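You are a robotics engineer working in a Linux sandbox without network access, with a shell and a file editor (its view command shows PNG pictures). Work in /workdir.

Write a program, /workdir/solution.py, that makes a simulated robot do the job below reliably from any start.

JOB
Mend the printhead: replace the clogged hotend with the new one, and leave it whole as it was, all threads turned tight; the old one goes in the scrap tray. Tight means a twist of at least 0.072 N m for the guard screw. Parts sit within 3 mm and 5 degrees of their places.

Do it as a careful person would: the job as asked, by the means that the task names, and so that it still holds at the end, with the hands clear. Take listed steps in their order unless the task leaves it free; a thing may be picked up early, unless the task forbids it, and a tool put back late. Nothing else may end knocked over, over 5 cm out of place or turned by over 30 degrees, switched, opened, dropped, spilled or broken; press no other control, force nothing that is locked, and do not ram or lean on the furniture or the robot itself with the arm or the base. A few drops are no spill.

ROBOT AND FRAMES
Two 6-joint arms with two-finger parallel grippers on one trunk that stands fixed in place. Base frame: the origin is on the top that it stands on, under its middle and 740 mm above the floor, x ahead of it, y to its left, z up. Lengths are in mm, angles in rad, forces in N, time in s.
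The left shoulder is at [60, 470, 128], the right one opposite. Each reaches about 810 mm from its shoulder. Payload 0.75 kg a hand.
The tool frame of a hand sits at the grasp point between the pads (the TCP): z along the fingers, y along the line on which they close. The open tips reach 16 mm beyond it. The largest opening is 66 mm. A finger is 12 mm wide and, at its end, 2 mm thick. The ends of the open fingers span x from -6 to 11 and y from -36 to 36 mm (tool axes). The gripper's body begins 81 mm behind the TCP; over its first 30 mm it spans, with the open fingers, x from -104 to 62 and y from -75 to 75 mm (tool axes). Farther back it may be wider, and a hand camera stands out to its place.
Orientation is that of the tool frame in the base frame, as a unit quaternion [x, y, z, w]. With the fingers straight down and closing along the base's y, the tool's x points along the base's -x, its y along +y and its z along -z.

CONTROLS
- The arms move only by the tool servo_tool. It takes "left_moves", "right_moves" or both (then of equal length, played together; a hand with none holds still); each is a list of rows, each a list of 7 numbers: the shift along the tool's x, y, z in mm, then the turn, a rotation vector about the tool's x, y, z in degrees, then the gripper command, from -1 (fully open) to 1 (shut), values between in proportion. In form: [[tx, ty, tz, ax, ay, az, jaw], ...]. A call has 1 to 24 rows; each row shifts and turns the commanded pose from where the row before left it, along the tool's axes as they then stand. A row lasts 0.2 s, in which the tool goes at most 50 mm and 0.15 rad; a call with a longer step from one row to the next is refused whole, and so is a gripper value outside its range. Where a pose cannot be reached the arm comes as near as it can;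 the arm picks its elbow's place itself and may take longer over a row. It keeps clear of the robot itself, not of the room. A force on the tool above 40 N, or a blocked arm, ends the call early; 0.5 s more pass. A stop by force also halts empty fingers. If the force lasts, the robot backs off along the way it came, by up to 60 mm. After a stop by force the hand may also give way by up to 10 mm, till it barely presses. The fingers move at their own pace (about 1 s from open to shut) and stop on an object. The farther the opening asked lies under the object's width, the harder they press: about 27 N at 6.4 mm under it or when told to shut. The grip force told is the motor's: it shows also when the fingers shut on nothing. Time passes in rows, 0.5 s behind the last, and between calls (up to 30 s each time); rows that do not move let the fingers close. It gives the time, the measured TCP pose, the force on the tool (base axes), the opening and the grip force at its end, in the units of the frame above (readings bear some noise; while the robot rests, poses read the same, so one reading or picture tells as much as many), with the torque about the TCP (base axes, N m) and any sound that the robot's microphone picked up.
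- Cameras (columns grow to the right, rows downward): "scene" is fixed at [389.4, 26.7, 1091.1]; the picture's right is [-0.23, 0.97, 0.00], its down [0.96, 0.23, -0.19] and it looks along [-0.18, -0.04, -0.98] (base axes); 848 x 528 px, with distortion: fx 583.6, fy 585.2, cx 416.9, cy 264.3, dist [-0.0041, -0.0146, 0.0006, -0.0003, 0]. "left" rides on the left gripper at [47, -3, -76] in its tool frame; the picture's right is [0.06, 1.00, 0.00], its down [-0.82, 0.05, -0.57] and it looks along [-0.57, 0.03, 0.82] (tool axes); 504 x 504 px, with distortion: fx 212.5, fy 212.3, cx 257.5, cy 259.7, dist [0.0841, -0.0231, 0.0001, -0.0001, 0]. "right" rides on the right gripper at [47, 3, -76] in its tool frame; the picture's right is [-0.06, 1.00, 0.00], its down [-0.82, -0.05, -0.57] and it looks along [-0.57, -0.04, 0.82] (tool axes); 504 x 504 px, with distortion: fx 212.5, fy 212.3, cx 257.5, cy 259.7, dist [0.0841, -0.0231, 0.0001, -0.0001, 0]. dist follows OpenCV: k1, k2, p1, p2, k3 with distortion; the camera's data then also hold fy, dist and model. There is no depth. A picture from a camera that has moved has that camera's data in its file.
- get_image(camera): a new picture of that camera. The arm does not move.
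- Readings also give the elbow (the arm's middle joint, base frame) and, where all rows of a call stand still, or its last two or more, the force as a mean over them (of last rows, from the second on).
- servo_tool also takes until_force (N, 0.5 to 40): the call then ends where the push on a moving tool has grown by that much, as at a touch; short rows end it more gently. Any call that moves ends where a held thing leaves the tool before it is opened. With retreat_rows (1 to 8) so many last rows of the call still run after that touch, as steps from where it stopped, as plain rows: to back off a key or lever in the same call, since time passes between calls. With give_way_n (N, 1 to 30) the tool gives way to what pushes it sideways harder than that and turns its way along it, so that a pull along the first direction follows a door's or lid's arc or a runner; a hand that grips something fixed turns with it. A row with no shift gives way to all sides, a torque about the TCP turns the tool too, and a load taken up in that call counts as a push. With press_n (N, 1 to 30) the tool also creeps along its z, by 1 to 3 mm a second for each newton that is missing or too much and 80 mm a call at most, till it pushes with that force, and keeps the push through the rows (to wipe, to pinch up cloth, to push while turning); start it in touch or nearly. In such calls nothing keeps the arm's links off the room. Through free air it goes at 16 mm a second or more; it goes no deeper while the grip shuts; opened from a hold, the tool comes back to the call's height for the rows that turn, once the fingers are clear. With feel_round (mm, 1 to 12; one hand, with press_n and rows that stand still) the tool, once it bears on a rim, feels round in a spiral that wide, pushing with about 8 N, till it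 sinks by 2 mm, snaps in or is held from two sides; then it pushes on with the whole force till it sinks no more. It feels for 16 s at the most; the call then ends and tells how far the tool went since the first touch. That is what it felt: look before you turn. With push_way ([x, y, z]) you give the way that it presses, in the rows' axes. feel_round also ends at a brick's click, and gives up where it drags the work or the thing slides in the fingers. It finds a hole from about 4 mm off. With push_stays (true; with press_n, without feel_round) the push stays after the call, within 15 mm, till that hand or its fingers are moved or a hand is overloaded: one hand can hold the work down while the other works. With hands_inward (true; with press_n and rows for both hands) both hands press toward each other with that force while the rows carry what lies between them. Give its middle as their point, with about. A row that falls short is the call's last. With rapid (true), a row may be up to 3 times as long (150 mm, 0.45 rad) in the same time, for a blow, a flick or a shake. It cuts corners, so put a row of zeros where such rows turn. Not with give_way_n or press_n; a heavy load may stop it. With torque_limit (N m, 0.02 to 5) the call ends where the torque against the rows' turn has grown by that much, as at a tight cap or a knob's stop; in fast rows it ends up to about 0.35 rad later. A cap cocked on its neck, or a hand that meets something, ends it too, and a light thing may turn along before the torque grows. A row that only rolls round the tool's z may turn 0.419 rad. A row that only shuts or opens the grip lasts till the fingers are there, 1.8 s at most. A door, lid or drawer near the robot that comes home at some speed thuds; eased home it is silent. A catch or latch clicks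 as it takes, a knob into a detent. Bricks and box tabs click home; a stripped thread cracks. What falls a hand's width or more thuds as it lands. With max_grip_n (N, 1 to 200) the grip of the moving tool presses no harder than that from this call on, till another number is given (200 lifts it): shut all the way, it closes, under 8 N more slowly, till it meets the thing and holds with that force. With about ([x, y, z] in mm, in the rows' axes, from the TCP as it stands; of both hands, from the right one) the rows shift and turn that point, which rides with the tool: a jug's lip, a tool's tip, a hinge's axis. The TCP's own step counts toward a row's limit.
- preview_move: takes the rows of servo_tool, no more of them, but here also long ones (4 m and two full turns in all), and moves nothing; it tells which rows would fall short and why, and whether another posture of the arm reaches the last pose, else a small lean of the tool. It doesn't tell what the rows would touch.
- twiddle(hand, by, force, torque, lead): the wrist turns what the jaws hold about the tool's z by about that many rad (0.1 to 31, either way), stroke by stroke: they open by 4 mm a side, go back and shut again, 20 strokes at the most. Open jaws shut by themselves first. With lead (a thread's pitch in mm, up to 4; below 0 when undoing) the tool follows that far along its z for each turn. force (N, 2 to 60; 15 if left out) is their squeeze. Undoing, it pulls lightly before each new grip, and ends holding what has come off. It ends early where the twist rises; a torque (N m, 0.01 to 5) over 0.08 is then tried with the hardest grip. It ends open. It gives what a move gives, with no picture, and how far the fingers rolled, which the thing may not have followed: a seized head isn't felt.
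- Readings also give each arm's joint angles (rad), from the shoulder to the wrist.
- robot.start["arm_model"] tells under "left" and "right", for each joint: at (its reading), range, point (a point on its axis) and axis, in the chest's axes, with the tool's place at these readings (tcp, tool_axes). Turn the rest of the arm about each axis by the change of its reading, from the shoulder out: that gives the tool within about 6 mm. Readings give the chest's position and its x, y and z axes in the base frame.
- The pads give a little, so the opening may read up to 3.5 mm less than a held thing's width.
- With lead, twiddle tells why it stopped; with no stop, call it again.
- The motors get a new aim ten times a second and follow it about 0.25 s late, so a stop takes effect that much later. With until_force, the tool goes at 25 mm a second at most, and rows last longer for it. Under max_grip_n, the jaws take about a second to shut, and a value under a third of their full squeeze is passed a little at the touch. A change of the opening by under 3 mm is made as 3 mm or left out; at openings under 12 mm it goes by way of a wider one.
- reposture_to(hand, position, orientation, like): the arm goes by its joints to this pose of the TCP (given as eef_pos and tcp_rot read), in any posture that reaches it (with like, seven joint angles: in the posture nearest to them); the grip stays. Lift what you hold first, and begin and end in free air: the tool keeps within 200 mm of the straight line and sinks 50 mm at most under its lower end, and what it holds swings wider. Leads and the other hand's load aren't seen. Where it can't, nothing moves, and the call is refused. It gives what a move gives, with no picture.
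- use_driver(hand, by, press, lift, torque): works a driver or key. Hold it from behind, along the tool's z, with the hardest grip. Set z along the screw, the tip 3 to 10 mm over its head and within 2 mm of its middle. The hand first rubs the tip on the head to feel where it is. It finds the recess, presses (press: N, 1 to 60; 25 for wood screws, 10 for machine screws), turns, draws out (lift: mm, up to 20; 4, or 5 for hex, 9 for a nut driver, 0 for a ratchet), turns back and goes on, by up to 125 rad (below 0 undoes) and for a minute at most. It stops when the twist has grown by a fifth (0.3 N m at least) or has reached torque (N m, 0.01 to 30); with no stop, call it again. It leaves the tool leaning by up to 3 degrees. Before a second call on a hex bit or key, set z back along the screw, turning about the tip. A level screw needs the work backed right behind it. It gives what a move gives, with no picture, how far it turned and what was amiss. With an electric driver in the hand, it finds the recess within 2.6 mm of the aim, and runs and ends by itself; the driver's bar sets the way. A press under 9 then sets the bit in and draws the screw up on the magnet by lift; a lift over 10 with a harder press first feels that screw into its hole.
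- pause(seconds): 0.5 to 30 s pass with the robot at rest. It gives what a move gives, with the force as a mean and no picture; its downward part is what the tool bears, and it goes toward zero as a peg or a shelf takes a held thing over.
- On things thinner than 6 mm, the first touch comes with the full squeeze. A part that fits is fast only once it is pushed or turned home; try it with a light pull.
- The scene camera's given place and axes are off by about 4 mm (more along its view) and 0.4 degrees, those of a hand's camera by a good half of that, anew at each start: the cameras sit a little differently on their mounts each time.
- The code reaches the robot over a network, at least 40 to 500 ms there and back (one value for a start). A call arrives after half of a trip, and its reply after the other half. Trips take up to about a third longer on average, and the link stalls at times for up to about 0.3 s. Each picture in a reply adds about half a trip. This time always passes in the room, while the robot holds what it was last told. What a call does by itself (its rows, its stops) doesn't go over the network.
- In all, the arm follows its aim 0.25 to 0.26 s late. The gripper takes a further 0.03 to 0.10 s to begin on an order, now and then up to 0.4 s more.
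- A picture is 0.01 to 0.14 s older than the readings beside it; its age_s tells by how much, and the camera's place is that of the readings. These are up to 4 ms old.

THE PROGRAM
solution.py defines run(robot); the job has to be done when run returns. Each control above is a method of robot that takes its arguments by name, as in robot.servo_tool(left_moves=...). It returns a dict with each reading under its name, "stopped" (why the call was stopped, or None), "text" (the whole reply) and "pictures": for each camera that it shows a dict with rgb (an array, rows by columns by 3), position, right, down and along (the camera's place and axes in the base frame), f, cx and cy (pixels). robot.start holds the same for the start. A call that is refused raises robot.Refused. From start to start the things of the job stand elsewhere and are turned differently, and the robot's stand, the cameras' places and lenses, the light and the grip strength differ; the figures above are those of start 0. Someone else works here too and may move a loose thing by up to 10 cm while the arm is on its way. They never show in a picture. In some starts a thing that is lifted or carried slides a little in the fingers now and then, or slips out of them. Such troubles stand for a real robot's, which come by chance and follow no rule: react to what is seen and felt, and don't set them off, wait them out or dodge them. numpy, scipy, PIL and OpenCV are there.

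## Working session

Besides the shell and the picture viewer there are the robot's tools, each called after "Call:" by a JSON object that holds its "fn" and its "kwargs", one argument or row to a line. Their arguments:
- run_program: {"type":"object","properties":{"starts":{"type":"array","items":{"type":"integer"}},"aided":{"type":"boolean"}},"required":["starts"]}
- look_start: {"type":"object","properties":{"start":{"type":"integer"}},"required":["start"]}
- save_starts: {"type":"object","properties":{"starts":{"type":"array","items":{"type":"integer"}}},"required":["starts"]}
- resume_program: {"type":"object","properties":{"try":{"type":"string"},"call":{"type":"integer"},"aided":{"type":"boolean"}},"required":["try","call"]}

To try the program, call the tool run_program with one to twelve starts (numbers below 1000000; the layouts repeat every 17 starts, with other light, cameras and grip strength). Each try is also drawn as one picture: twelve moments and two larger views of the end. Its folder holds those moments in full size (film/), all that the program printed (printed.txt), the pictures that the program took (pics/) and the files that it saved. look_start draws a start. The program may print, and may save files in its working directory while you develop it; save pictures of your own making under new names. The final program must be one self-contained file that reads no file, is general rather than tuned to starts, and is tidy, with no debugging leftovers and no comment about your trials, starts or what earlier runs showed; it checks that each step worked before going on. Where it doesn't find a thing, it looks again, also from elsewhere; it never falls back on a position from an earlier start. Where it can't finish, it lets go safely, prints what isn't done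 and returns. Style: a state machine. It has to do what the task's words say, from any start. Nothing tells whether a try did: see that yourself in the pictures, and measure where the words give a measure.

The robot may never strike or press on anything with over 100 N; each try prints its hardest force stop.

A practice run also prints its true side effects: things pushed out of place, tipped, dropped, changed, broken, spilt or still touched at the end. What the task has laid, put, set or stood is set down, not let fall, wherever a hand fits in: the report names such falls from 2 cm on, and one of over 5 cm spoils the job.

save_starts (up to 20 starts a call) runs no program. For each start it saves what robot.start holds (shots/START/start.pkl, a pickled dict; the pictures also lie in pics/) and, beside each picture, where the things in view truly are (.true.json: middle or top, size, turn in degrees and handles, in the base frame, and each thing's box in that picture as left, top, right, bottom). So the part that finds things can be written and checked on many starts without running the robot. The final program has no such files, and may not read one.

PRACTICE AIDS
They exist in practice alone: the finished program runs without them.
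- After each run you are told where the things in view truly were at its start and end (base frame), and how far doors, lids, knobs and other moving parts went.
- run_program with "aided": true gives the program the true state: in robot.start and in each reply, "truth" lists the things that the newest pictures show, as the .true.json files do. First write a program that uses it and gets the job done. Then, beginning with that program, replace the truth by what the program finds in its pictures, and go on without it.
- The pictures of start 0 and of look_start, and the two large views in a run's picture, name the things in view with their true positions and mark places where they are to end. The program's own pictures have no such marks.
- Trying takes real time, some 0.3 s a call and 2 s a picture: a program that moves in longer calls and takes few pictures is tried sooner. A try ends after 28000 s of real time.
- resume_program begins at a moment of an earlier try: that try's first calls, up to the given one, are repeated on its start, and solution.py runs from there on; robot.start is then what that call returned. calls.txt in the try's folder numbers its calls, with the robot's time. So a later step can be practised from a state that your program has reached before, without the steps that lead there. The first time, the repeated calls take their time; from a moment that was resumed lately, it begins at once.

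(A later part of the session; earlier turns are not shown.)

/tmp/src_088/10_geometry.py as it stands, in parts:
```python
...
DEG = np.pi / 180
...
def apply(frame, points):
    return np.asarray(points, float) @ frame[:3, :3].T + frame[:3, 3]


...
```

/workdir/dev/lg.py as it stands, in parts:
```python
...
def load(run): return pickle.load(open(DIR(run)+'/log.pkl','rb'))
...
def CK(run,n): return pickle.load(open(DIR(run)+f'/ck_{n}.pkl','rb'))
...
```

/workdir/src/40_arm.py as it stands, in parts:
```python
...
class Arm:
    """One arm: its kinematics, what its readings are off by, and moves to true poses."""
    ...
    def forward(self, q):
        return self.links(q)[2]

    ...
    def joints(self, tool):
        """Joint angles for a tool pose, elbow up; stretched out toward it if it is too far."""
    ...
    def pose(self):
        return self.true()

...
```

```bash
cd /workdir; cat > /tmp/a.py <<'E'
from lg import *
L=load('094_start53'); d=CK('094_start53',340); arm=Arm(_R,'left') if 0 else None
import lg
arm=Arm(lg._R,'left'); arm.__dict__.update(d['arms'][0]); c=arm.command
for n,k,kw,r in L:
    if n<=340 or 'left_moves' not in kw: continue
    for m in kw['left_moves']: c=c@pose(m[:3],np.array(m[3:6])*DEG)
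    q=np.delete(r['left_joint angles'],2); R=pose(r['left_eef_pos'],arm.forward(q)[:3,:3])
    if 385<n<447: print(n,apply(R,(0,0,20)).round(1),(apply(R,(0,0,20))-apply(c,(0,0,20))).round(1),((arm.joints(c)-q)*1000).round().astype(int))
E
cd dev; PYTHONPATH=$PYTHONPATH:/workdir/dev python3 /tmp/a.py
```

```text
388 [156.5  60.7  55.9] [-2.2  1.3 -5. ] [ -2  -6 -11  -3  11   3]
389 [157.9  59.8  55.1] [-1.3  0.8 -5.9] [  0 -11  -6  -3   9   7]
390 [157.4  60.6  56. ] [-1.2  1.3 -5.6] [  1  -6 -12  -3  15   1]
391 [156.1  60.6  57.8] [-2.4  1.5 -3.9] [ -1  -3 -11 -10  10   7]
392 [157.6  59.7  56. ] [-1.4  0.7 -5. ] [  0  -5 -11  -5  14   6]
393 [156.6  60.7  55.2] [-2.2  1.4 -5.8] [ -2  -6 -13  -5  15   5]
396 [156.9  59.   55.5] [-2.   0.2 -5.9] [ -3 -11  -5  -4  10   6]
397 [158.4  60.1  55.7] [-0.6  0.4 -6.1] [ 1 -8 -9 -7 15 12]
398 [156.8  61.4  56.7] [-1.4  1.7 -5.3] [  0  -4 -13  -4  15   7]
399 [156.7  60.3  57. ] [-1.6  1.2 -4.7] [  0  -4 -13  -4  14   7]
400 [157.2  59.5  56.4] [-1.2  0.5 -4.9] [  0  -4 -10  -4  14   7]
401 [156.9  61.1  57.6] [-1.4  1.9 -3.5] [-2 -4 -7 -2  6  7]
404 [157.3  59.7  55.2] [-1.1  1.  -5.3] [  0  -5 -11  -4  15   8]
405 [156.9  60.6  56.2] [-1.3  1.6 -5.1] [-2 -7 -7 -2  7  9]
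406 [157.2  60.   56.5] [-1.   1.3 -4.7] [  0  -3 -12  -4  15  13]
409 [158.   60.5  57.8] [-0.   1.6 -3.5] [ 3 -3 -7  0  7  8]
410 [156.8  60.3  55.5] [-0.3  1.6 -4.4] [ 3 -6 -9 -7 11 15]
411 [155.7  59.8  54.7] [-1.4  1.  -5.7] [-1 -7 -8 -2 10  1]
412 [156.3  60.9  57.1] [-1.2  2.  -3.9] [  0  -3 -11  -2   9  11]
413 [156.8  60.3  56.7] [-1.   1.7 -3.9] [ 2 -4 -7 -6  8 14]
416 [155.7  61.7  56.2] [-2.1  3.1 -4.7] [ -2   3 -23  -3  20   5]
417 [156.8  58.1  56.8] [-2.   0.8 -4.4] [-3 -6 -9 -1 11  3]
418 [158.2  60.2  56. ] [-0.5  1.6 -4.9] [  2  -5 -10  -5  11  10]
419 [155.8  60.6  57. ] [-2.3  2.1 -4.2] [ -3  -4 -10  -3   7   7]
420 [156.9  60.6  56.6] [-1.7  2.2 -4.3] [  2  -3 -13  -8   9  13]
421 [158.   60.4  56.1] [-0.6  2.2 -4.8] [  0  -4 -12  -1  10  10]
424 [156.7  59.7  57.2] [-1.5  1.5 -3.7] [ -1   0 -13  -3  15   7]
425 [157.7  62.   55.4] [-0.7  3.2 -4.8] [  4   0 -19  -7  16  15]
426 [156.3  60.5  55.8] [-1.7  2.7 -5. ] [  0  -3 -17  -5  14  10]
427 [155.4  59.5  56.7] [-2.9  1.8 -4.4] [-4 -6 -8 -3  4  9]
428 [157.4  60.6  56.2] [-1.5  2.5 -4.7] [  0  -1 -16  -5  14  12]
429 [157.9  60.1  56.6] [-0.9  2.1 -4.3] [  2  -1 -14  -5  14  15]
432 [156.6  59.9  56. ] [-1.5  2.  -4.7] [  3  -2 -15  -9  14  15]
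435 [156.7  60.5  55.6] [-1.6  2.4 -5.2] [ -2  -2 -14  -3  13   7]
436 [157.5  59.9  57.4] [-1.   1.9 -4. ] [  4  -2 -11  -8  10  14]
437 [157.2  60.3  56.2] [-0.9  2.  -4.6] [  1   0 -16  -3  15  11]
440 [155.8  60.7  56.5] [-2.   2.7 -4.2] [ -1   2 -18  -6  14  12]
441 [157.4  60.2  54.7] [-1.1  2.5 -5.8] [  2  -2 -18  -4  18  13]
442 [156.9  58.8  56.3] [-1.1  1.  -5.1] [  1  -4 -14  -4  15   6]
443 [156.4  59.7  56. ] [-1.5  1.4 -5.3] [  3  -6 -12  -9  13  11]
444 [155.6  59.1  56.1] [-2.3  0.6 -5.4] [ -3  -5 -13  -2  18   5]
445 [157.6  60.2  56.6] [-0.8  1.2 -4.9] [  1  -6 -12  -4  14  10]
```

```bash
cd /workdir; wc -l src/*.py; grep -n "def " src/60_job.py
```

```text
    98 src/10_geometry.py
   346 src/20_vision.py
   182 src/30_shapes.py
   314 src/40_arm.py
   391 src/50_bench.py
  1158 src/60_job.py
  2489 total
21:def pinches(point, yaw, turns):
33:    def __init__(self, grasps, width, opening, start, end):
37:    def fits(self, frame):
40:    def off(self, tool, way):
48:    def __init__(self, name, shape, rest, grasps, width, opening, counts, weight=0.0):
53:    def may_topple(self, axis, lying, pinch, width, tilts, left):
74:    def __init__(self, name, shape, foot, grasps, width, opening, meets, guided, catch=0, counts=(2, 2)):
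80:def make_hotend(name, shape):
88:def make_duct():
105:    def __init__(self):
112:    def likeness(self, picture):
120:def make_driver():
134:    def __init__(self, name, side):
138:    def stands(self, height, state):
143:    def yellowness(self, picture, carriage):
145:        def tint(points):
157:    def __init__(self, robot):
175:    def run(self, state="survey"):
187:    def survey(self):
205:    def calibrate(self):
223:    def unscrew(self):
227:    def guard_off(self):
238:    def duct_off(self):
243:    def clamp_off(self):
248:    def old_out(self):
255:    def scrap(self):
274:    def new_in(self):
278:    def clamp_on(self):
282:    def duct_on(self):
286:    def fan_on(self):
301:    def guard_on(self):
306:    def tighten(self):
310:    def finish(self):
321:    def rise(self, arm):
331:    def learn_arm(self, arm, views):
343:    def map_room(self):
352:    def look_round(self):
372:    def grasp_for(self, arm, piece, frame, hold, least=4):
380:    def way_to_take(self, arms, piece, frame, holds, least):
385:    def take(self, arm, piece, hold):
428:    def note_grip(self, arm, piece, hold):
432:    def held(self, arm):
435:    def fetch(self, taker, piece, wanted):
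439:        def suits(frame):
470:    def check_grip(self, arm, thing):
474:    def check_hold(self, arm, thing):
488:    def raised(self, part):
492:    def carriage_lifted(self, arm, *subjects):
504:    def seat_carriage(self):
528:    def draw_off(self, part):
534:        def lag():
537:        def sway():
559:    def remove(self, part, hold=None):
569:    def clear_printhead(self):
576:    def let_go(self, arm, piece, frame, on=None):
584:    def lay(self, arm, piece, frame):
586:        def aim(height):
602:    def free_spot(self, arm, piece, towards, yaws, suits=lambda frame: True):
612:        def options():
627:    def park(self, piece, arm):
635:    def in_tray(self, hotend):
639:    def place_in_tray(self):
658:    def install(self, part):
672:    def above_seat(self, part, height, offset=SHY):
676:    def come_down(self, part, target, within, tries):
679:    def land(self, part):
695:    def screw_misses(self):
710:    def screws_in_posts(self):
714:    def land_guard(self):
740:    def aim_screws(self):
767:    def land_skirt(self, side):
776:    def guard_gap(self):
780:    def lower(self, part):
801:    def check_seated(self, part):
817:    def work_screws(self, wanted):
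833:    def over(self, screw, height, turn=0.0):
838:    def read_bar(self, picture):
845:    def face_driver(self, hold):
867:    def take_driver(self):
898:    def stow_driver(self):
906:        def aim(height, x=0, y=0):
937:    def set_bar(self, driving):
978:    def turn_screw(self, screw, wanted):
988:        def aim(height):
991:        def watch(view):
1023:    def bit_height(self):
1027:    def set_bit(self, screw, aim):
1037:    def run_driver(self, wanted):
1050:    def draw_bit(self):
1062:    def inspect_guard(self):
1090:    def recover(self):
1103:    def note_fall(self, arm, piece):
1117:    def lose_fan(self):
1122:    def on_guides(self, part):
1126:    def back_off(self, arm):
1138:    def give_up(self, state):
1148:    def attempt(self, step):
1157:def run(robot):
```

```bash
cd /workdir; cat src/60_job.py
```

```text
# --------------------------------------------------------------------------- the job

STEPS = ("survey", "calibrate", "unscrew", "guard_off", "duct_off", "clamp_off", "old_out", "scrap",
         "new_in", "clamp_on", "duct_on", "fan_on", "guard_on", "tighten", "finish")
PAD = shift(-3.8, 0, 0)
NECK, SKIRT = (POST_X, 0, 35), (-29, 0, 52)
BLOCK_TOP, DRIVER_REST = 70.0, 6.0
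SEATED = (0.4, 0.4, 0.4, 0.005, 0.005, 0.008)
ASKEW = (4, 4, 4, 0.1, 0.1, 0.1)
JOLTED = (0.8, 0.8, 0.15, 0.002, 0.002, 0.015)
FAINT = 0.25
SHY = (-2.5, 0)
CLEAR_OF_POSTS = -31.5  # fingers that hold the hotend farther back than this land on the posts
HEAD_GLEAM = ((0.35, 0.48), (0.52, 0.0))  # how far the gleam on a screw's head shifts its outline
HOTEND_LEANS = ((-8, 0), (15, 0), (-25, 0), (-8, 12), (-8, -12), (15, 12), (15, -12), (38, 0), (-38, 0))
RETRY_OFFSETS = ((0, 0), (0, 0), (0.6, 0), (-0.6, 0), (0, 0.7), (0, -0.7), (1.2, 0), (-1.2, 0))


def pinches(point, yaw, turns):
    """Grasps with the fingertips at a point: the upright hand, either way round, after each of the turns about it."""
    return [about(point, turn) @ downward(point, (yaw + half) * DEG) @ shift(0, 0, -TIP) @ PAD
            for turn in turns for half in (0, 180)]


class Hold:
    """A way to hold a piece: the hand's poses on it, what the jaws then read, and how far they open for it.

    The piece is taken as it lies in start, and set down as in end.
    """

    def __init__(self, grasps, width, opening, start, end):
        self.grasps, self.width, self.opening, self.start, self.end = grasps, width, opening, start, end
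        self.upright = start[2, 2] > 0.99

    def fits(self, frame):
        return self.start[2, :3] @ frame[2, :3] > 0.9

    def off(self, tool, way):
        """The hand drawn back: straight up from an upright piece, along the fingers from any other."""
        return shift(0, 0, way) @ tool if self.upright else tool @ shift(0, 0, -way)


class Piece(Thing):
    """A thing that is handled. Of its holds the better ones come first; hold is the one that was used last."""

    def __init__(self, name, shape, rest, grasps, width, opening, counts, weight=0.0):
        super().__init__(name, shape, rest)
        self.holds = [Hold(grasps[:count], width, opening, self.lies[0], self.lies[0]) for count in counts]
        self.hold, self.weight = self.holds[0], weight

    def may_topple(self, axis, lying, pinch, width, tilts, left):
        """Adds a hold for the piece toppled about an axis. The angles, in degrees, are the piece's as it lies,
        the hand's as it takes it, and the piece's as it is let go."""
        start, end = (self.shape.resting(spin(axis, angle * DEG)) for angle in (lying, left))
        grasps = pinches(pinch, np.arctan2(axis[0], -axis[1]) / DEG, [spin(axis, (tilt - lying) * DEG) for tilt in tilts])
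        balls = np.array(HAND_BALLS)
        grasps = [grasp for grasp in grasps
                  if all((apply(lie @ grasp, balls[:, :3])[:, 2] - balls[:, 3]).min() > 12 for lie in (start, end))]
        self.holds.append(Hold(grasps, width, min(width + 18, FULL_OPENING), start, end))
        if not any(self.holds[-1].fits(lie) for lie in self.lies):
            self.lies.append(start)


class Part(Piece):
    """A part of the printhead.

    foot is its lowest height when seated, meets how far above its seat it first touches what guides it,
    guided from where on it finds its seat by itself, and catch where it may catch on the posts.
    Its first hold is the one for putting it in: once it is off, only the grasp that took it off.
    """

    def __init__(self, name, shape, foot, grasps, width, opening, meets, guided, catch=0, counts=(2, 2)):
        super().__init__(name, shape, -foot, grasps, width, opening, counts)
        self.meets, self.guided, self.catch = meets, guided, catch
        self.lift = 66 - foot + 4 * (shape is GUARD)


def make_hotend(name, shape):
    """Only its first grasp leaves the posts room when it goes in; the leaning ones are for tight places."""
    grasps = pinches((-31, 0, 19), 180, [spin(X, roll * DEG) @ spin(Y, lean * DEG) for lean, roll in HOTEND_LEANS])
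    hotend = Part(name, shape, 12, grasps, 20.8, 38, 7, 4, counts=(1, 2, 6, 14, 18))
    hotend.grip_play[3] = 0.1
    return hotend


def make_duct():
    """It is held by the rim round the fan; if it has toppled, by its fins or across its plate."""
    duct = Part("fan duct", DUCT, 10, pinches((-29, 0, 44.4), 90, [np.eye(4)]), 44.9, 54, 14, 11, catch=1)
    duct.guises = [(DUCT, about(DUCT.mark, spin(Z, turn))) for turn in (0, np.pi)]
    duct.may_topple(Y, 62, (-37.5, 0, 15.5), 39.5, (2,), 12)
    duct.may_topple(Y, -78.5, (-25, 0, 16), 39.5, (-8,), -22)
    duct.may_topple(Y, -180, (-31, 0, 22), 39.5, (-45,), -82)
    for side in (1, -1):
        duct.may_topple(X, 59 * side, (-26, -2 * side, 39.5), 51.5, np.multiply((14, 24, 4), side), 0)
        duct.may_topple(X, 180 * side, (-26, -2 * side, 43), 51.5, (40 * side,), 78 * side)
    duct.may_topple(Y, 180, (-31, 0, 22), 39.5, (0,), 180)
    return duct


class Fan(Part):
    """It stays on the duct unless that falls. From its back it is turned over in two steps."""

    def __init__(self):
        super().__init__("small fan", FAN_HUB, 44, pinches((-29, 0, 49.5), 90, [np.eye(4)]), 39.5, 54, 4, 2.5)
        self.guises = [(FAN, about(FAN.mark, spin(X, turn))) for turn in (0, np.pi)]
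        for lying, height, tilts, left in ((90, 50.5, (45, 52), 0), (180, 48, (45,), 90), (90, 49, (0,), 90), (180, 49, (0,), 180)):
            for axis, side in itertools.product((X, Y), (1, -1)):
                self.may_topple(axis, lying * side, (-29, 0, height), 39.5, np.multiply(tilts, side), left * side)

    def likeness(self, picture):
        """Only the top has a light sticker on its hub."""
        side = np.sign(apply(inverse(self.pose), picture.camera[:3, 3])[2] - 49)
        hub, frame = (np.median(sample(picture.log, picture.pixels(apply(self.pose, points))) @ BRIGHT)
                      for points in (grid((-31, -27), (-2, 2), [49 + 3.5 * side]), grid((-45, -13), (-16, 16), [49 + 5 * side])))
        return side * (hub - frame - 0.45)


def make_driver():
    """It comes to lie on a side, or on an edge and its bar. A slanting hold lets it be stood in its block from there."""
    driver = Piece("electric driver", DRIVER, DRIVER_REST, [], 41.3, FULL_OPENING, [0], weight=4.5)
    for tilts, height in (((42, 34), 143), ((0,), 152)):
        for roll, width in ((0, 41.3), (90, 41.3), (57, 53), (123, 53)):
            axis = spin(Z, roll * DEG)[:3, 0]
            driver.may_topple(axis, 90, height * Z + 11 * np.cross(axis, Z), width, tilts, 90)
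    driver.slanting = driver.holds[1:len(driver.lies)]
    for hold in driver.slanting:
        hold.grasps = [grasp for grasp in hold.grasps if grasp[2, 0] < 0]
    return driver


class Screw(Thing):
    def __init__(self, name, side):
        super().__init__(name, SCREW)
        self.seat, self.state = shift(POST_X, side * POST_Y), "unknown"

    def stands(self, height, state):
        """Notes how far the screw stands above its tight place in the guard."""
        self.place, self.state = self.seat @ shift(0, 0, height), state
        self.loosen((0.4, 0.4, 0.6, 0.005, 0.005, 0.008))

    def yellowness(self, picture, carriage):
        """How much of the guard's yellow shows where the steel head is when it is down, and when it is up."""
        def tint(points):
            return sample(picture.log, picture.pixels(apply(carriage @ self.seat, points))) @ YELLOW

        disc = grid(np.arange(-4, 4.1, 0.8), np.arange(-4, 4.1, 0.8), [0])
        disc = disc[np.linalg.norm(disc, axis=1) < 3.9]
        guard = np.median(tint(grid((-16, -13, -10), (-2, 2), [57])))
        return [np.clip(tint(disc + (HEAD_TOP - 0.8 + height) * Z) / guard, 0, 1).mean() for height in (0, THREAD)]


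class Job:
    """The state machine. Each state does one step, checks it, and names the next state."""

    def __init__(self, robot):
        self.robot = robot
        self.arms = [Arm(robot, "left"), Arm(robot, "right")]
        self.near, self.far = self.arms
        self.near.other, self.far.other = self.far, self.near
        self.nest, self.carriage = Thing("printhead", NEST), Thing("carriage", CARRIAGE)
        self.guard = Part("fan guard", GUARD, 50, pinches((-26, 0, 51), 90, [np.eye(4)]), 51, 66, 7, 1.5)
        self.clamp = Part("neck clamp", CLAMP, 29.3, pinches(NECK, 90, [np.eye(4)]), 12.7, 30, 22, 19, catch=5)
        self.old, self.new = make_hotend("clogged hotend", OLD_HOTEND), make_hotend("new hotend", NEW_HOTEND)
        self.duct, self.fan, self.driver = make_duct(), Fan(), make_driver()
        self.screws = [Screw("left guard screw", 1), Screw("right guard screw", -1)]
        self.block, self.tray, self.leaflet = Thing("tool block", BLOCK), Thing("scrap tray", TRAY), Thing("leaflet", LEAFLET)
        self.bench = Bench(robot, self.arms, self.nest, [
            self.nest, self.carriage, self.old, self.new, self.clamp, self.duct, self.fan, self.guard, *self.screws,
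            self.driver, self.block, self.tray, self.leaflet])
        self.room = None
        self.bar = self.bar_as_found = self.driver_yaw = None

    def run(self, state="survey"):
        failures = dict.fromkeys(STEPS, 0)
        while state != "done":
            following = self.attempt(getattr(self, state))
            failures[state] += following is None or following != "done" and STEPS.index(following) <= STEPS.index(state)
            if failures[state] > 7:
                return self.give_up(state)
            state = following or state
        print("Done: the new hotend is in, the guard screws are tight, and the clogged hotend lies in the scrap tray.")

    # ---- states

    def survey(self):
        """Lifts both hands, and finds the printhead and what stands in the way."""
        for arm in self.arms:
            arm.hold()
            self.rise(arm)
        self.bench.find(self.nest, shape=PRINTHEAD)
        self.carriage.put(self.nest.pose, self.nest, JOLTED)
        for part in (self.old, self.clamp, self.duct, self.guard):
            part.put(self.nest.pose, self.carriage, SEATED)
        self.fan.put(self.nest.pose, self.duct, SEATED)
        for screw in self.screws:
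            screw.put(self.nest.pose @ screw.seat, self.guard, SEATED)
        self.near, self.far = sorted(self.arms, key=lambda arm: norm(arm.shoulder - self.nest.middle))
        pictures = [self.bench.scene_picture()] + [arm.picture() for arm in self.arms]
        for thing in (self.leaflet, self.block, self.driver, self.tray, self.new):
            self.bench.spot(thing, pictures)
        return "calibrate"

    def calibrate(self):
        """Learns on the printhead what each arm's readings are off by, and then places all things anew."""
        guard = self.guard.middle
        self.near.stand_doubt = np.array([15, 15, 3, 0.003, 0.003, 0.02])
        self.learn_arm(self.near, [[self.near.facing(guard, turn + twist, tilt, distance + more) for more in (0, 40, 90) for twist in (0, -turn / 3)]
                                   for turn, tilt, distance in ((0, 0, 230), (85, 0, 160), (-85, 0, 160), (0, 25, 180))])
        change = self.near.anchor()
        self.bench.scene_change = change @ self.bench.scene_change
        for thing in self.bench.things:
            thing.place = change @ thing.place if thing.on is None else thing.place
        self.near.stand_doubt = self.far.stand_doubt
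        self.bench.travel(self.near, self.bench.perch(self.near))
        guard = self.guard.middle
        self.learn_arm(self.far, [[self.far.facing(guard, turn, tilt, distance) for distance in (210, 250, 300, 360) for turn in turns]
                                  for tilt, turns in ((15, (0, 20, -20)), (38, (0, 15, -15)), (25, (35, -35, 20, -20)))])
        self.look_round()
        return "unscrew"

    def unscrew(self):
        self.work_screws("loose")
        return "guard_off"

    def guard_off(self):
        if self.guard.on is self.carriage:
            self.map_room()
            self.take(self.near, self.guard, self.guard.holds[0])
            if not self.draw_off(self.guard):
                for screw in self.screws:
                    screw.state = "unknown"
                return "unscrew"
        self.park(self.guard, self.near)
        return "duct_off"

    def duct_off(self):
        self.remove(self.duct)
        self.park(self.duct, self.near)
        return "clamp_off"

    def clamp_off(self):
        self.remove(self.clamp)
        self.park(self.clamp, self.near)
        return "old_out"

    def old_out(self):
        if self.old.on is self.carriage:
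            self.clear_printhead()
            self.map_room()
        self.remove(self.old, self.old.holds[1])
        return "scrap"

    def scrap(self):
        """Sets the clogged hotend down in the tray, and sees that it lies there."""
        bench, far, old = self.bench, self.far, self.old
        if old.on is self.carriage:
            return "old_out"
        if old.on is not None or not self.in_tray(old):
            self.fetch(far, old, old.holds[-1:])
        if old.on is far:
            self.lay(far, old, self.place_in_tray())
            self.tray.loosen(SPOTTED)
            old.loosen(SPOTTED)
        if self.tray.vague or old.vague:
            bench.visit(self.tray)
            bench.visit(old, least=FAINT)
        if not self.in_tray(old):
            raise Trouble("the clogged hotend does not lie in the tray")
        bench.travel(far, bench.perch(far))
        return "new_in"

    def new_in(self):
        self.install(self.new)
        return "clamp_on"

    def clamp_on(self):
        self.install(self.clamp)
        return "duct_on"

    def duct_on(self):
        self.install(self.duct)
        return "fan_on"

    def fan_on(self):
        """The fan has stayed on the duct, unless that has had a fall."""
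        bench, fan = self.bench, self.fan
        if fan.place is None or fan.on is self.duct:
            fan.shape = FAN_HUB
            fan.put(self.duct.pose, self.duct, (1, 1, 0.4, 0.005, 0.005, 0.008))
            if bench.observe(self.near, fan)[fan] > 0.6 or bench.observe(bench.face(fan), fan)[fan] > 0.6:
                fan.put(self.duct.pose, self.duct, SEATED)
                return "guard_on"
            self.lose_fan()
            bench.find(fan)
        self.install(fan)
        fan.put(self.duct.pose, self.duct)
        return "fan_on"

    def guard_on(self):
        self.install(self.guard)
        self.inspect_guard()
        return "tighten"

    def tighten(self):
        self.work_screws("tight")
        return "finish"

    def finish(self):
        """Takes the hands clear, and has a last look at the printhead and the tray."""
        self.check_seated(self.guard)
        self.look_round()
        self.scrap()
        for arm in self.arms:
            self.bench.travel(arm, self.bench.perch(arm), FULL_OPENING)
< truncated lines 317-869 >
...n is far and driver.hold.upright:
            return
        if driver.toppled or driver.on is not None:
            self.fetch(far, driver, driver.slanting)
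            self.stow_driver()
        holds = [leaning((0, 0, 146), np.pi / 2, tilt * DEG) for tilt in (36, 40, 44, 48, 52, 56)]
        hold = next((hold for hold in holds if all(far.reaches(self.over(screw, 35) @ hold) for screw in self.screws)), holds[-1])
        self.face_driver(hold)
        far.move(driver.pose @ hold @ shift(0, 0, -38), 14)
        driver.loosen((2, 2, 1.5, 0.02, 0.02, 0.04))
        self.block.put(flat(*apply(driver.pose, (0, 0, 60))[:2], yaw_of(self.block.pose)))
        picture = far.picture()
        if bench.observe(far, driver, self.block, picture=picture)[driver] < 0.5:
            raise Trouble("the driver is gone from before the hand")
        self.read_bar(picture)
        self.bar_as_found = self.bar[1] if self.bar_as_found is None else self.bar_as_found
        yaw = yaw_of(inverse(self.block.pose) @ driver.pose)
        self.driver_yaw = yaw if self.driver_yaw is None else yaw + wrap(2 * (self.driver_yaw - yaw)) / 2
        far.move(driver.pose @ hold, 10, touch=True)
        far.settle(driver.pose @ hold, 0.8, 3)
        if abs(far.grip(0) - driver.holds[0].width) > 3:
            far.grip(FULL_OPENING)
            raise Trouble("the fingers did not shut on the driver as they should")
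        self.note_grip(far, driver, driver.holds[0])
        start = far.pose
        for height, step in ((10, 3), (35, 8), (62, 8), (BLOCK_TOP + 24, 13)):
            far.move(shift(0, 0, height) @ start, step)
        self.check_hold(far, driver)

    def stow_driver(self):
        bench, far, driver, block = self.bench, self.far, self.driver, self.block

        ways = ([block.pose @ flat(0, 0, self.driver_yaw + turn * DEG, height) @ inverse(driver.place) for height in (0, BLOCK_TOP + 26)]
                for turn in (0, 20, -20, 180, 45, -45, 135, -135, 90, -90))
        poses = bench.choose(far, ways, 2, -10, ignore=[self.near], opening=FULL_OPENING, laden=False)
        yaw = yaw_of(inverse(block.pose) @ poses[0] @ driver.place) if poses else self.driver_yaw

        def aim(height, x=0, y=0):
            return block.pose @ spin(Z, yaw) @ shift(x, y, height) @ inverse(driver.place)

        for _ in range(3):
            poses = bench.choose(far, ([aim(BLOCK_TOP + 26, x, y)] for y in (-62, -45) for x in (22, -22)), 14, 0)
            bench.travel(far, poses[0] if poses else aim(BLOCK_TOP + 26))
            self.check_hold(far, driver)
            block.loosen(ON_TABLE)
            if bench.sight(far, block):
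                break
        far.move(aim(BLOCK_TOP + 16), 14)
        tip = driver.place[:3, 3]
        for x, y in ((0, 0), (0, 3.5), (0, -3.5), (3.5, 0), (-3.5, 0), (0, 7), (0, -7)):
            far.move(aim(BLOCK_TOP + 9, x, y), 5)
            far.settle(aim(BLOCK_TOP + 5, x, y), 0.9, 4, tip)
            far.move(aim(BLOCK_TOP - 6, x, y), 3, touch=True)
            if driver.pose[2, 3] < block.pose[2, 3] + BLOCK_TOP - 3:
                break
        else:
            raise Trouble("the driver does not find its hole")
        for height in (BLOCK_TOP - 16, 14, DRIVER_REST - 1):
            far.move(aim(height, x, y), 7 if height > 10 else 3, touch=True)
            if driver.pose[2, 3] > block.pose[2, 3] + height + 6:
                raise Trouble("the driver does not go into its hole")
        far.weight = 0.0
        far.ease()
        far.grip(FULL_OPENING)
        driver.put(level(driver.pose, DRIVER_REST), doubt=(3, 3, 2, 0.03, 0.03, 0.05))
        far.move(far.pose @ shift(0, 0, -75), 14)
        bench.sight(far, driver)

    def set_bar(self, driving):
        """Pinches the bar's end in with the near hand, while the far hand holds the driver out to it."""
        bench, near, far, driver = self.bench, self.near, self.far, self.driver
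        if self.bar[1] == driving:
            return
        side = -self.bar[0] if driving else self.bar[0]
        pinch = leaning((3 * side, -5, 109), -np.pi / 2, 70 * DEG) @ spin(Z, -side * 14 * DEG) @ shift(0, 0, -TIP) @ PAD
        yaw = far.heading(near.shoulder) - np.pi / 2
        stations = [flat(x, y, yaw, z) @ spin(X, 15 * DEG) @ shift(0, 0, -102)
                    for z in (260, 300) for x in (170, 140, 210, 250) for y in (0, 40, -40)]
        near_gap = bench.clearance(near, [far], FULL_OPENING)
        fitting = [station for station in stations
                   if all(near.reaches(tool) and near_gap(near.joints(tool)) > MARGIN for tool in (station @ pinch, station @ pinch @ shift(0, 0, -70)))]
        bench.travel(near, bench.perch(near), FULL_OPENING)
        poses = bench.choose(far, ([station @ inverse(driver.place)] for station in fitting))
        if not poses:
            raise Trouble("no room to switch the driver")
        bench.travel(far, poses[0])
        self.check_hold(far, driver)
        bench.travel(near, driver.pose @ pinch @ shift(0, 0, -70), meet=True)
        for back, doubt in ((32, (5, 5, 5, 0.03, 0.03, 0.03)), (0, (2, 2, 2, 0.02, 0.02, 0.02))):
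            driver.loosen(doubt)
            if bench.observe(near, driver)[driver] < 0.45:
                raise Trouble("the near camera does not show the driver")
            near.move(driver.pose @ pinch @ shift(0, 0, -back), 10)
        near.move(driver.pose @ pinch)
        with contextlib.suppress(Trouble):  # a bar that snaps over may be reported as a lost hold
            for force in (8, 18, 32):
                if near.grip(0, max_grip_n=force) < 47.5 or "click" in near.heard:
                    break
        near.grip(FULL_OPENING, max_grip_n=200)
        near.move(near.pose @ shift(0, 0, -70), 14)
        driver.loosen(IN_HAND)
        picture = near.picture()
        bench.observe(near, driver, picture=picture)
        self.read_bar(picture)
        bench.travel(near, bench.perch(near), meet=True)
        self.check_hold(far, driver)
        if self.bar[1] != driving:
            raise Trouble("the driver's bar did not switch")

    def turn_screw(self, screw, wanted):
        """Sets the bit into a screw under the eyes of both hands, and pushes, which makes the driver run."""
        bench, near, far, driver = self.bench, self.near, self.far, self.driver
        hovers = ([self.over(screw, 24, turn * DEG) @ inverse(driver.place)] for turn in (0, 10, -10, 20, -20))
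        poses = bench.choose(far, hovers, ignore=[self.nest, near])
        if not poses:
            self.stow_driver()
            raise Trouble(f"the driver does not reach the {screw.name}")
        turn = yaw_of(poses[0] @ driver.place) - yaw_of(self.over(screw, 0))

        def aim(height):
            return self.over(screw, height, turn) @ inverse(driver.place)

        def watch(view):
            bench.travel(near, view, FULL_OPENING, meet=True)
            if bench.observe(near, driver, screw)[driver] < 0.45:
                raise Trouble("the near camera does not show the bit")

        bench.travel(far, poses[0])
        self.check_hold(far, driver)
        far.move(aim(12), 6)
        pairs = ([near.facing(screw.middle, side + swing, tilt, distance, 33) for side in (40, -40)]
                 for swing in (0, 20, -20, 40, -40) for distance in (235, 265) for tilt in (22, 12))
        views = bench.choose(near, pairs, 18, 8)
        if not views:
            raise Trouble(f"no clear view of the {screw.name}")
        for _ in range(5):
            views.sort(key=lambda view: norm(view[:3, 3] - near.pose[:3, 3]))
            driver.loosen((2, 2, 2, 0.01, 0.01, 0.01))
            watch(views[0])
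            watch(views[1])
            done = self.set_bit(screw, aim) and self.run_driver(wanted)
            self.draw_bit()
            if done:
                screw.stands(0 if wanted == "tight" else THREAD, wanted)
            else:
                screw.loosen((0.5, 0.5, 2, 0.003, 0.003, 0.003))
            far.move(aim(24 if done else 14), 6)
            self.check_hold(far, driver)
            if done:
                return
        self.stow_driver()
        raise Trouble(f"the {screw.name} does not turn {wanted}")

    @property
    def bit_height(self):
        """How far the bit's tip is above where it stands in a tight screw."""
        return apply(inverse(self.carriage.pose), self.driver.pose[:3, 3])[2] - HEAD_TOP + RECESS

    def set_bit(self, screw, aim):
        """Lowers the bit lightly onto a screw. Tells whether it came to stand in the recess."""
        far, driver = self.far, self.driver
        for within in (1.2, 0.8):
            far.settle(aim(4), within, 3, driver.place[:3, 3])
            self.bench.observe(self.near, driver)
        far.nudge(-3 * Z, -6 * Z, -9 * Z)
        miss = driver.pose[:3, 3] - screw.middle
        return norm(miss[:2]) < 3.6 and -RECESS - 3 < miss[2] < 1.5

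    def run_driver(self, wanted):
        """Pushes on the driver, which makes it run, till its clutch clicks or the screw has risen out of its thread."""
        start, heights = self.driver.pose[:2, 3], []
        for _ in self.far.press([4, 8] + [13] * 16):
            heights.append(self.bit_height)
            if norm(self.driver.pose[:2, 3] - start) > 4:
                break
            if wanted == "tight" and "click" in self.far.heard:
                return heights[-1] < THREAD / 2
            if wanted == "loose" and len(heights) > 7 and heights[-1] - heights[-4] < 0.4:
                return heights[-1] > THREAD / 2 or heights[-1] - min(heights) > 0.8 * THREAD
        return False

    def draw_bit(self):
        """Lifts the bit out of the recess, turning it to and fro so that it does not take the carriage along."""
        far, start, tip = self.far, self.far.pose, self.driver.pose[:3, 3]
        for swing in (2.5, 4, 6):
            steps = [(0, swing), (0, swing), (1, 0.5), (2, swing), (3, 0.5), (4, swing), (4.5, swing / 2), (4.5, swing / 2)]
            far.follow([far.joints(far.reading_for(shift(0, 0, up) @ about(tip, spin(Z, turn * DEG)) @ start))
                        for up, turn in steps], touch=True)
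            self.driver.widen(IN_HAND)
            if not self.carriage_lifted(self.near, self.driver):
                return
        raise Trouble("the bit sticks in the screw")

    def inspect_guard(self):
        """Looks from two sides whether the guard lies flat, and whether each screw's head is down or up."""
        bench, near, guard = self.bench, self.near, self.guard
        between = apply(guard.pose, (POST_X - 10, 0, HEAD_TOP))
        views = bench.choose(near, ([near.facing(between, swing + side, tilt, distance) for side in (40, -40)]
                                    for distance in (140, 165) for tilt in (28, 18) for swing in (0, 25, -25)))
        if not views:
            raise Trouble("no clear view of the screws")
        guard.put(self.carriage.pose, self.carriage, (1, 1, 1.5, 0.05, 0.05, 0.02))
        shares, yellow = [], []
        for view in views:
            bench.travel(near, view, FULL_OPENING)
            picture = near.picture()
            shares.append(bench.observe(near, guard, picture=picture)[guard])
            picture.camera = near.pose @ near.mount
            yellow.append([screw.yellowness(picture, self.carriage.pose) for screw in self.screws])
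        gap = self.guard_gap()
        guard.put(self.carriage.pose, self.carriage, SEATED)
        if max(shares) < 0.45 or gap > 2.3:
            raise Trouble("the fan guard does not lie flat in its place")
        for screw, (down, up) in zip(self.screws, np.mean(yellow, 0)):
            contradicts = down - up > -0.06 if screw.state == "tight" else down - up < 0
            screw.stands(THREAD * (down - up > -0.03), "unknown" if contradicts else screw.state)
            if min(down, up) > 0.4:
                raise Trouble(f"the {screw.name} is not to be seen in its place")

    # ---- when a step fails

    def recover(self):
        """Notes what the hands have lost, takes them clear, and looks at everything anew."""
        for arm in self.arms:
            arm.ease()
            for piece in self.held(arm):
                if arm.opening < piece.hold.width - 4:
                    self.note_fall(arm, piece)
                elif isinstance(piece, Part) and self.on_guides(piece):
                    self.let_go(arm, piece, self.carriage.pose, self.carriage)
        for arm in (self.near, self.far):
            self.back_off(arm)
        self.look_round()

    def note_fall(self, arm, piece):
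        """The duct may leave its fan in the fingers, and the new hotend may come to lie on another side."""
        fan, arm.weight = self.fan, 0.0
        if fan.on is piece:
            frame = fan.pose
            self.lose_fan()
            if abs(arm.opening - fan.holds[0].width) < 2.5:
                fan.put(frame)
                self.note_grip(arm, fan, fan.holds[0])
        if piece is self.new:
            piece.guises = [(NEW_HOTEND, np.eye(4)), (ROLLED_HOTEND, np.eye(4))]
        piece.put(piece.grounded(piece.pose), doubt=SPOTTED)
        piece.fallen = True

    def lose_fan(self):
        fan = self.fan
        fan.shape, fan.on, fan.place, fan.fallen = FAN, None, None, True
        fan.holds[0].grasps = [shift(0, 0, 5) @ grasp for grasp in self.duct.holds[0].grasps]

    def on_guides(self, part):
        place = apply(inverse(self.carriage.pose) @ part.pose, NECK) - NECK
        return norm(place[:2]) < 2.5 and place[2] < part.guided

    def back_off(self, arm):
        """Draws a hand out from among things: an empty one backward, a laden one upward."""
        laden = bool(self.bench.load(arm))
        gap = self.bench.clearance(arm)
        if not laden:
            arm.grip(np.clip(arm.opening + 14, 30, FULL_OPENING), max_grip_n=200)
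        for _ in range(4):
            target = shift(0, 0, 25) @ arm.pose if laden else arm.pose @ shift(0, 0, -25)
            if gap(arm.joints(arm.pose)) > 12 or not arm.reaches(target):
                break
            arm.move(target, 7, touch=True)

    def give_up(self, state):
        """Puts down what the hands hold, takes them clear, and tells what is left to do."""
        for arm in self.arms:
            for thing in self.held(arm):
                for _ in range(3):
                    if thing.on is arm:
                        self.attempt(self.stow_driver if thing is self.driver else lambda: self.park(thing, arm))
            self.attempt(lambda: self.bench.travel(arm, self.bench.perch(arm)))
        print("Not done:", ", ".join(STEPS[STEPS.index(state):]))

    def attempt(self, step):
        """Gives what a step gives; if it fails, says why and recovers as far as that goes."""
        for action in (step, self.recover, self.recover):
            try:
                return action()
            except (Trouble, self.robot.Refused) as trouble:
                print("Trouble:", trouble)


def run(robot):
    Job(robot).run()
```

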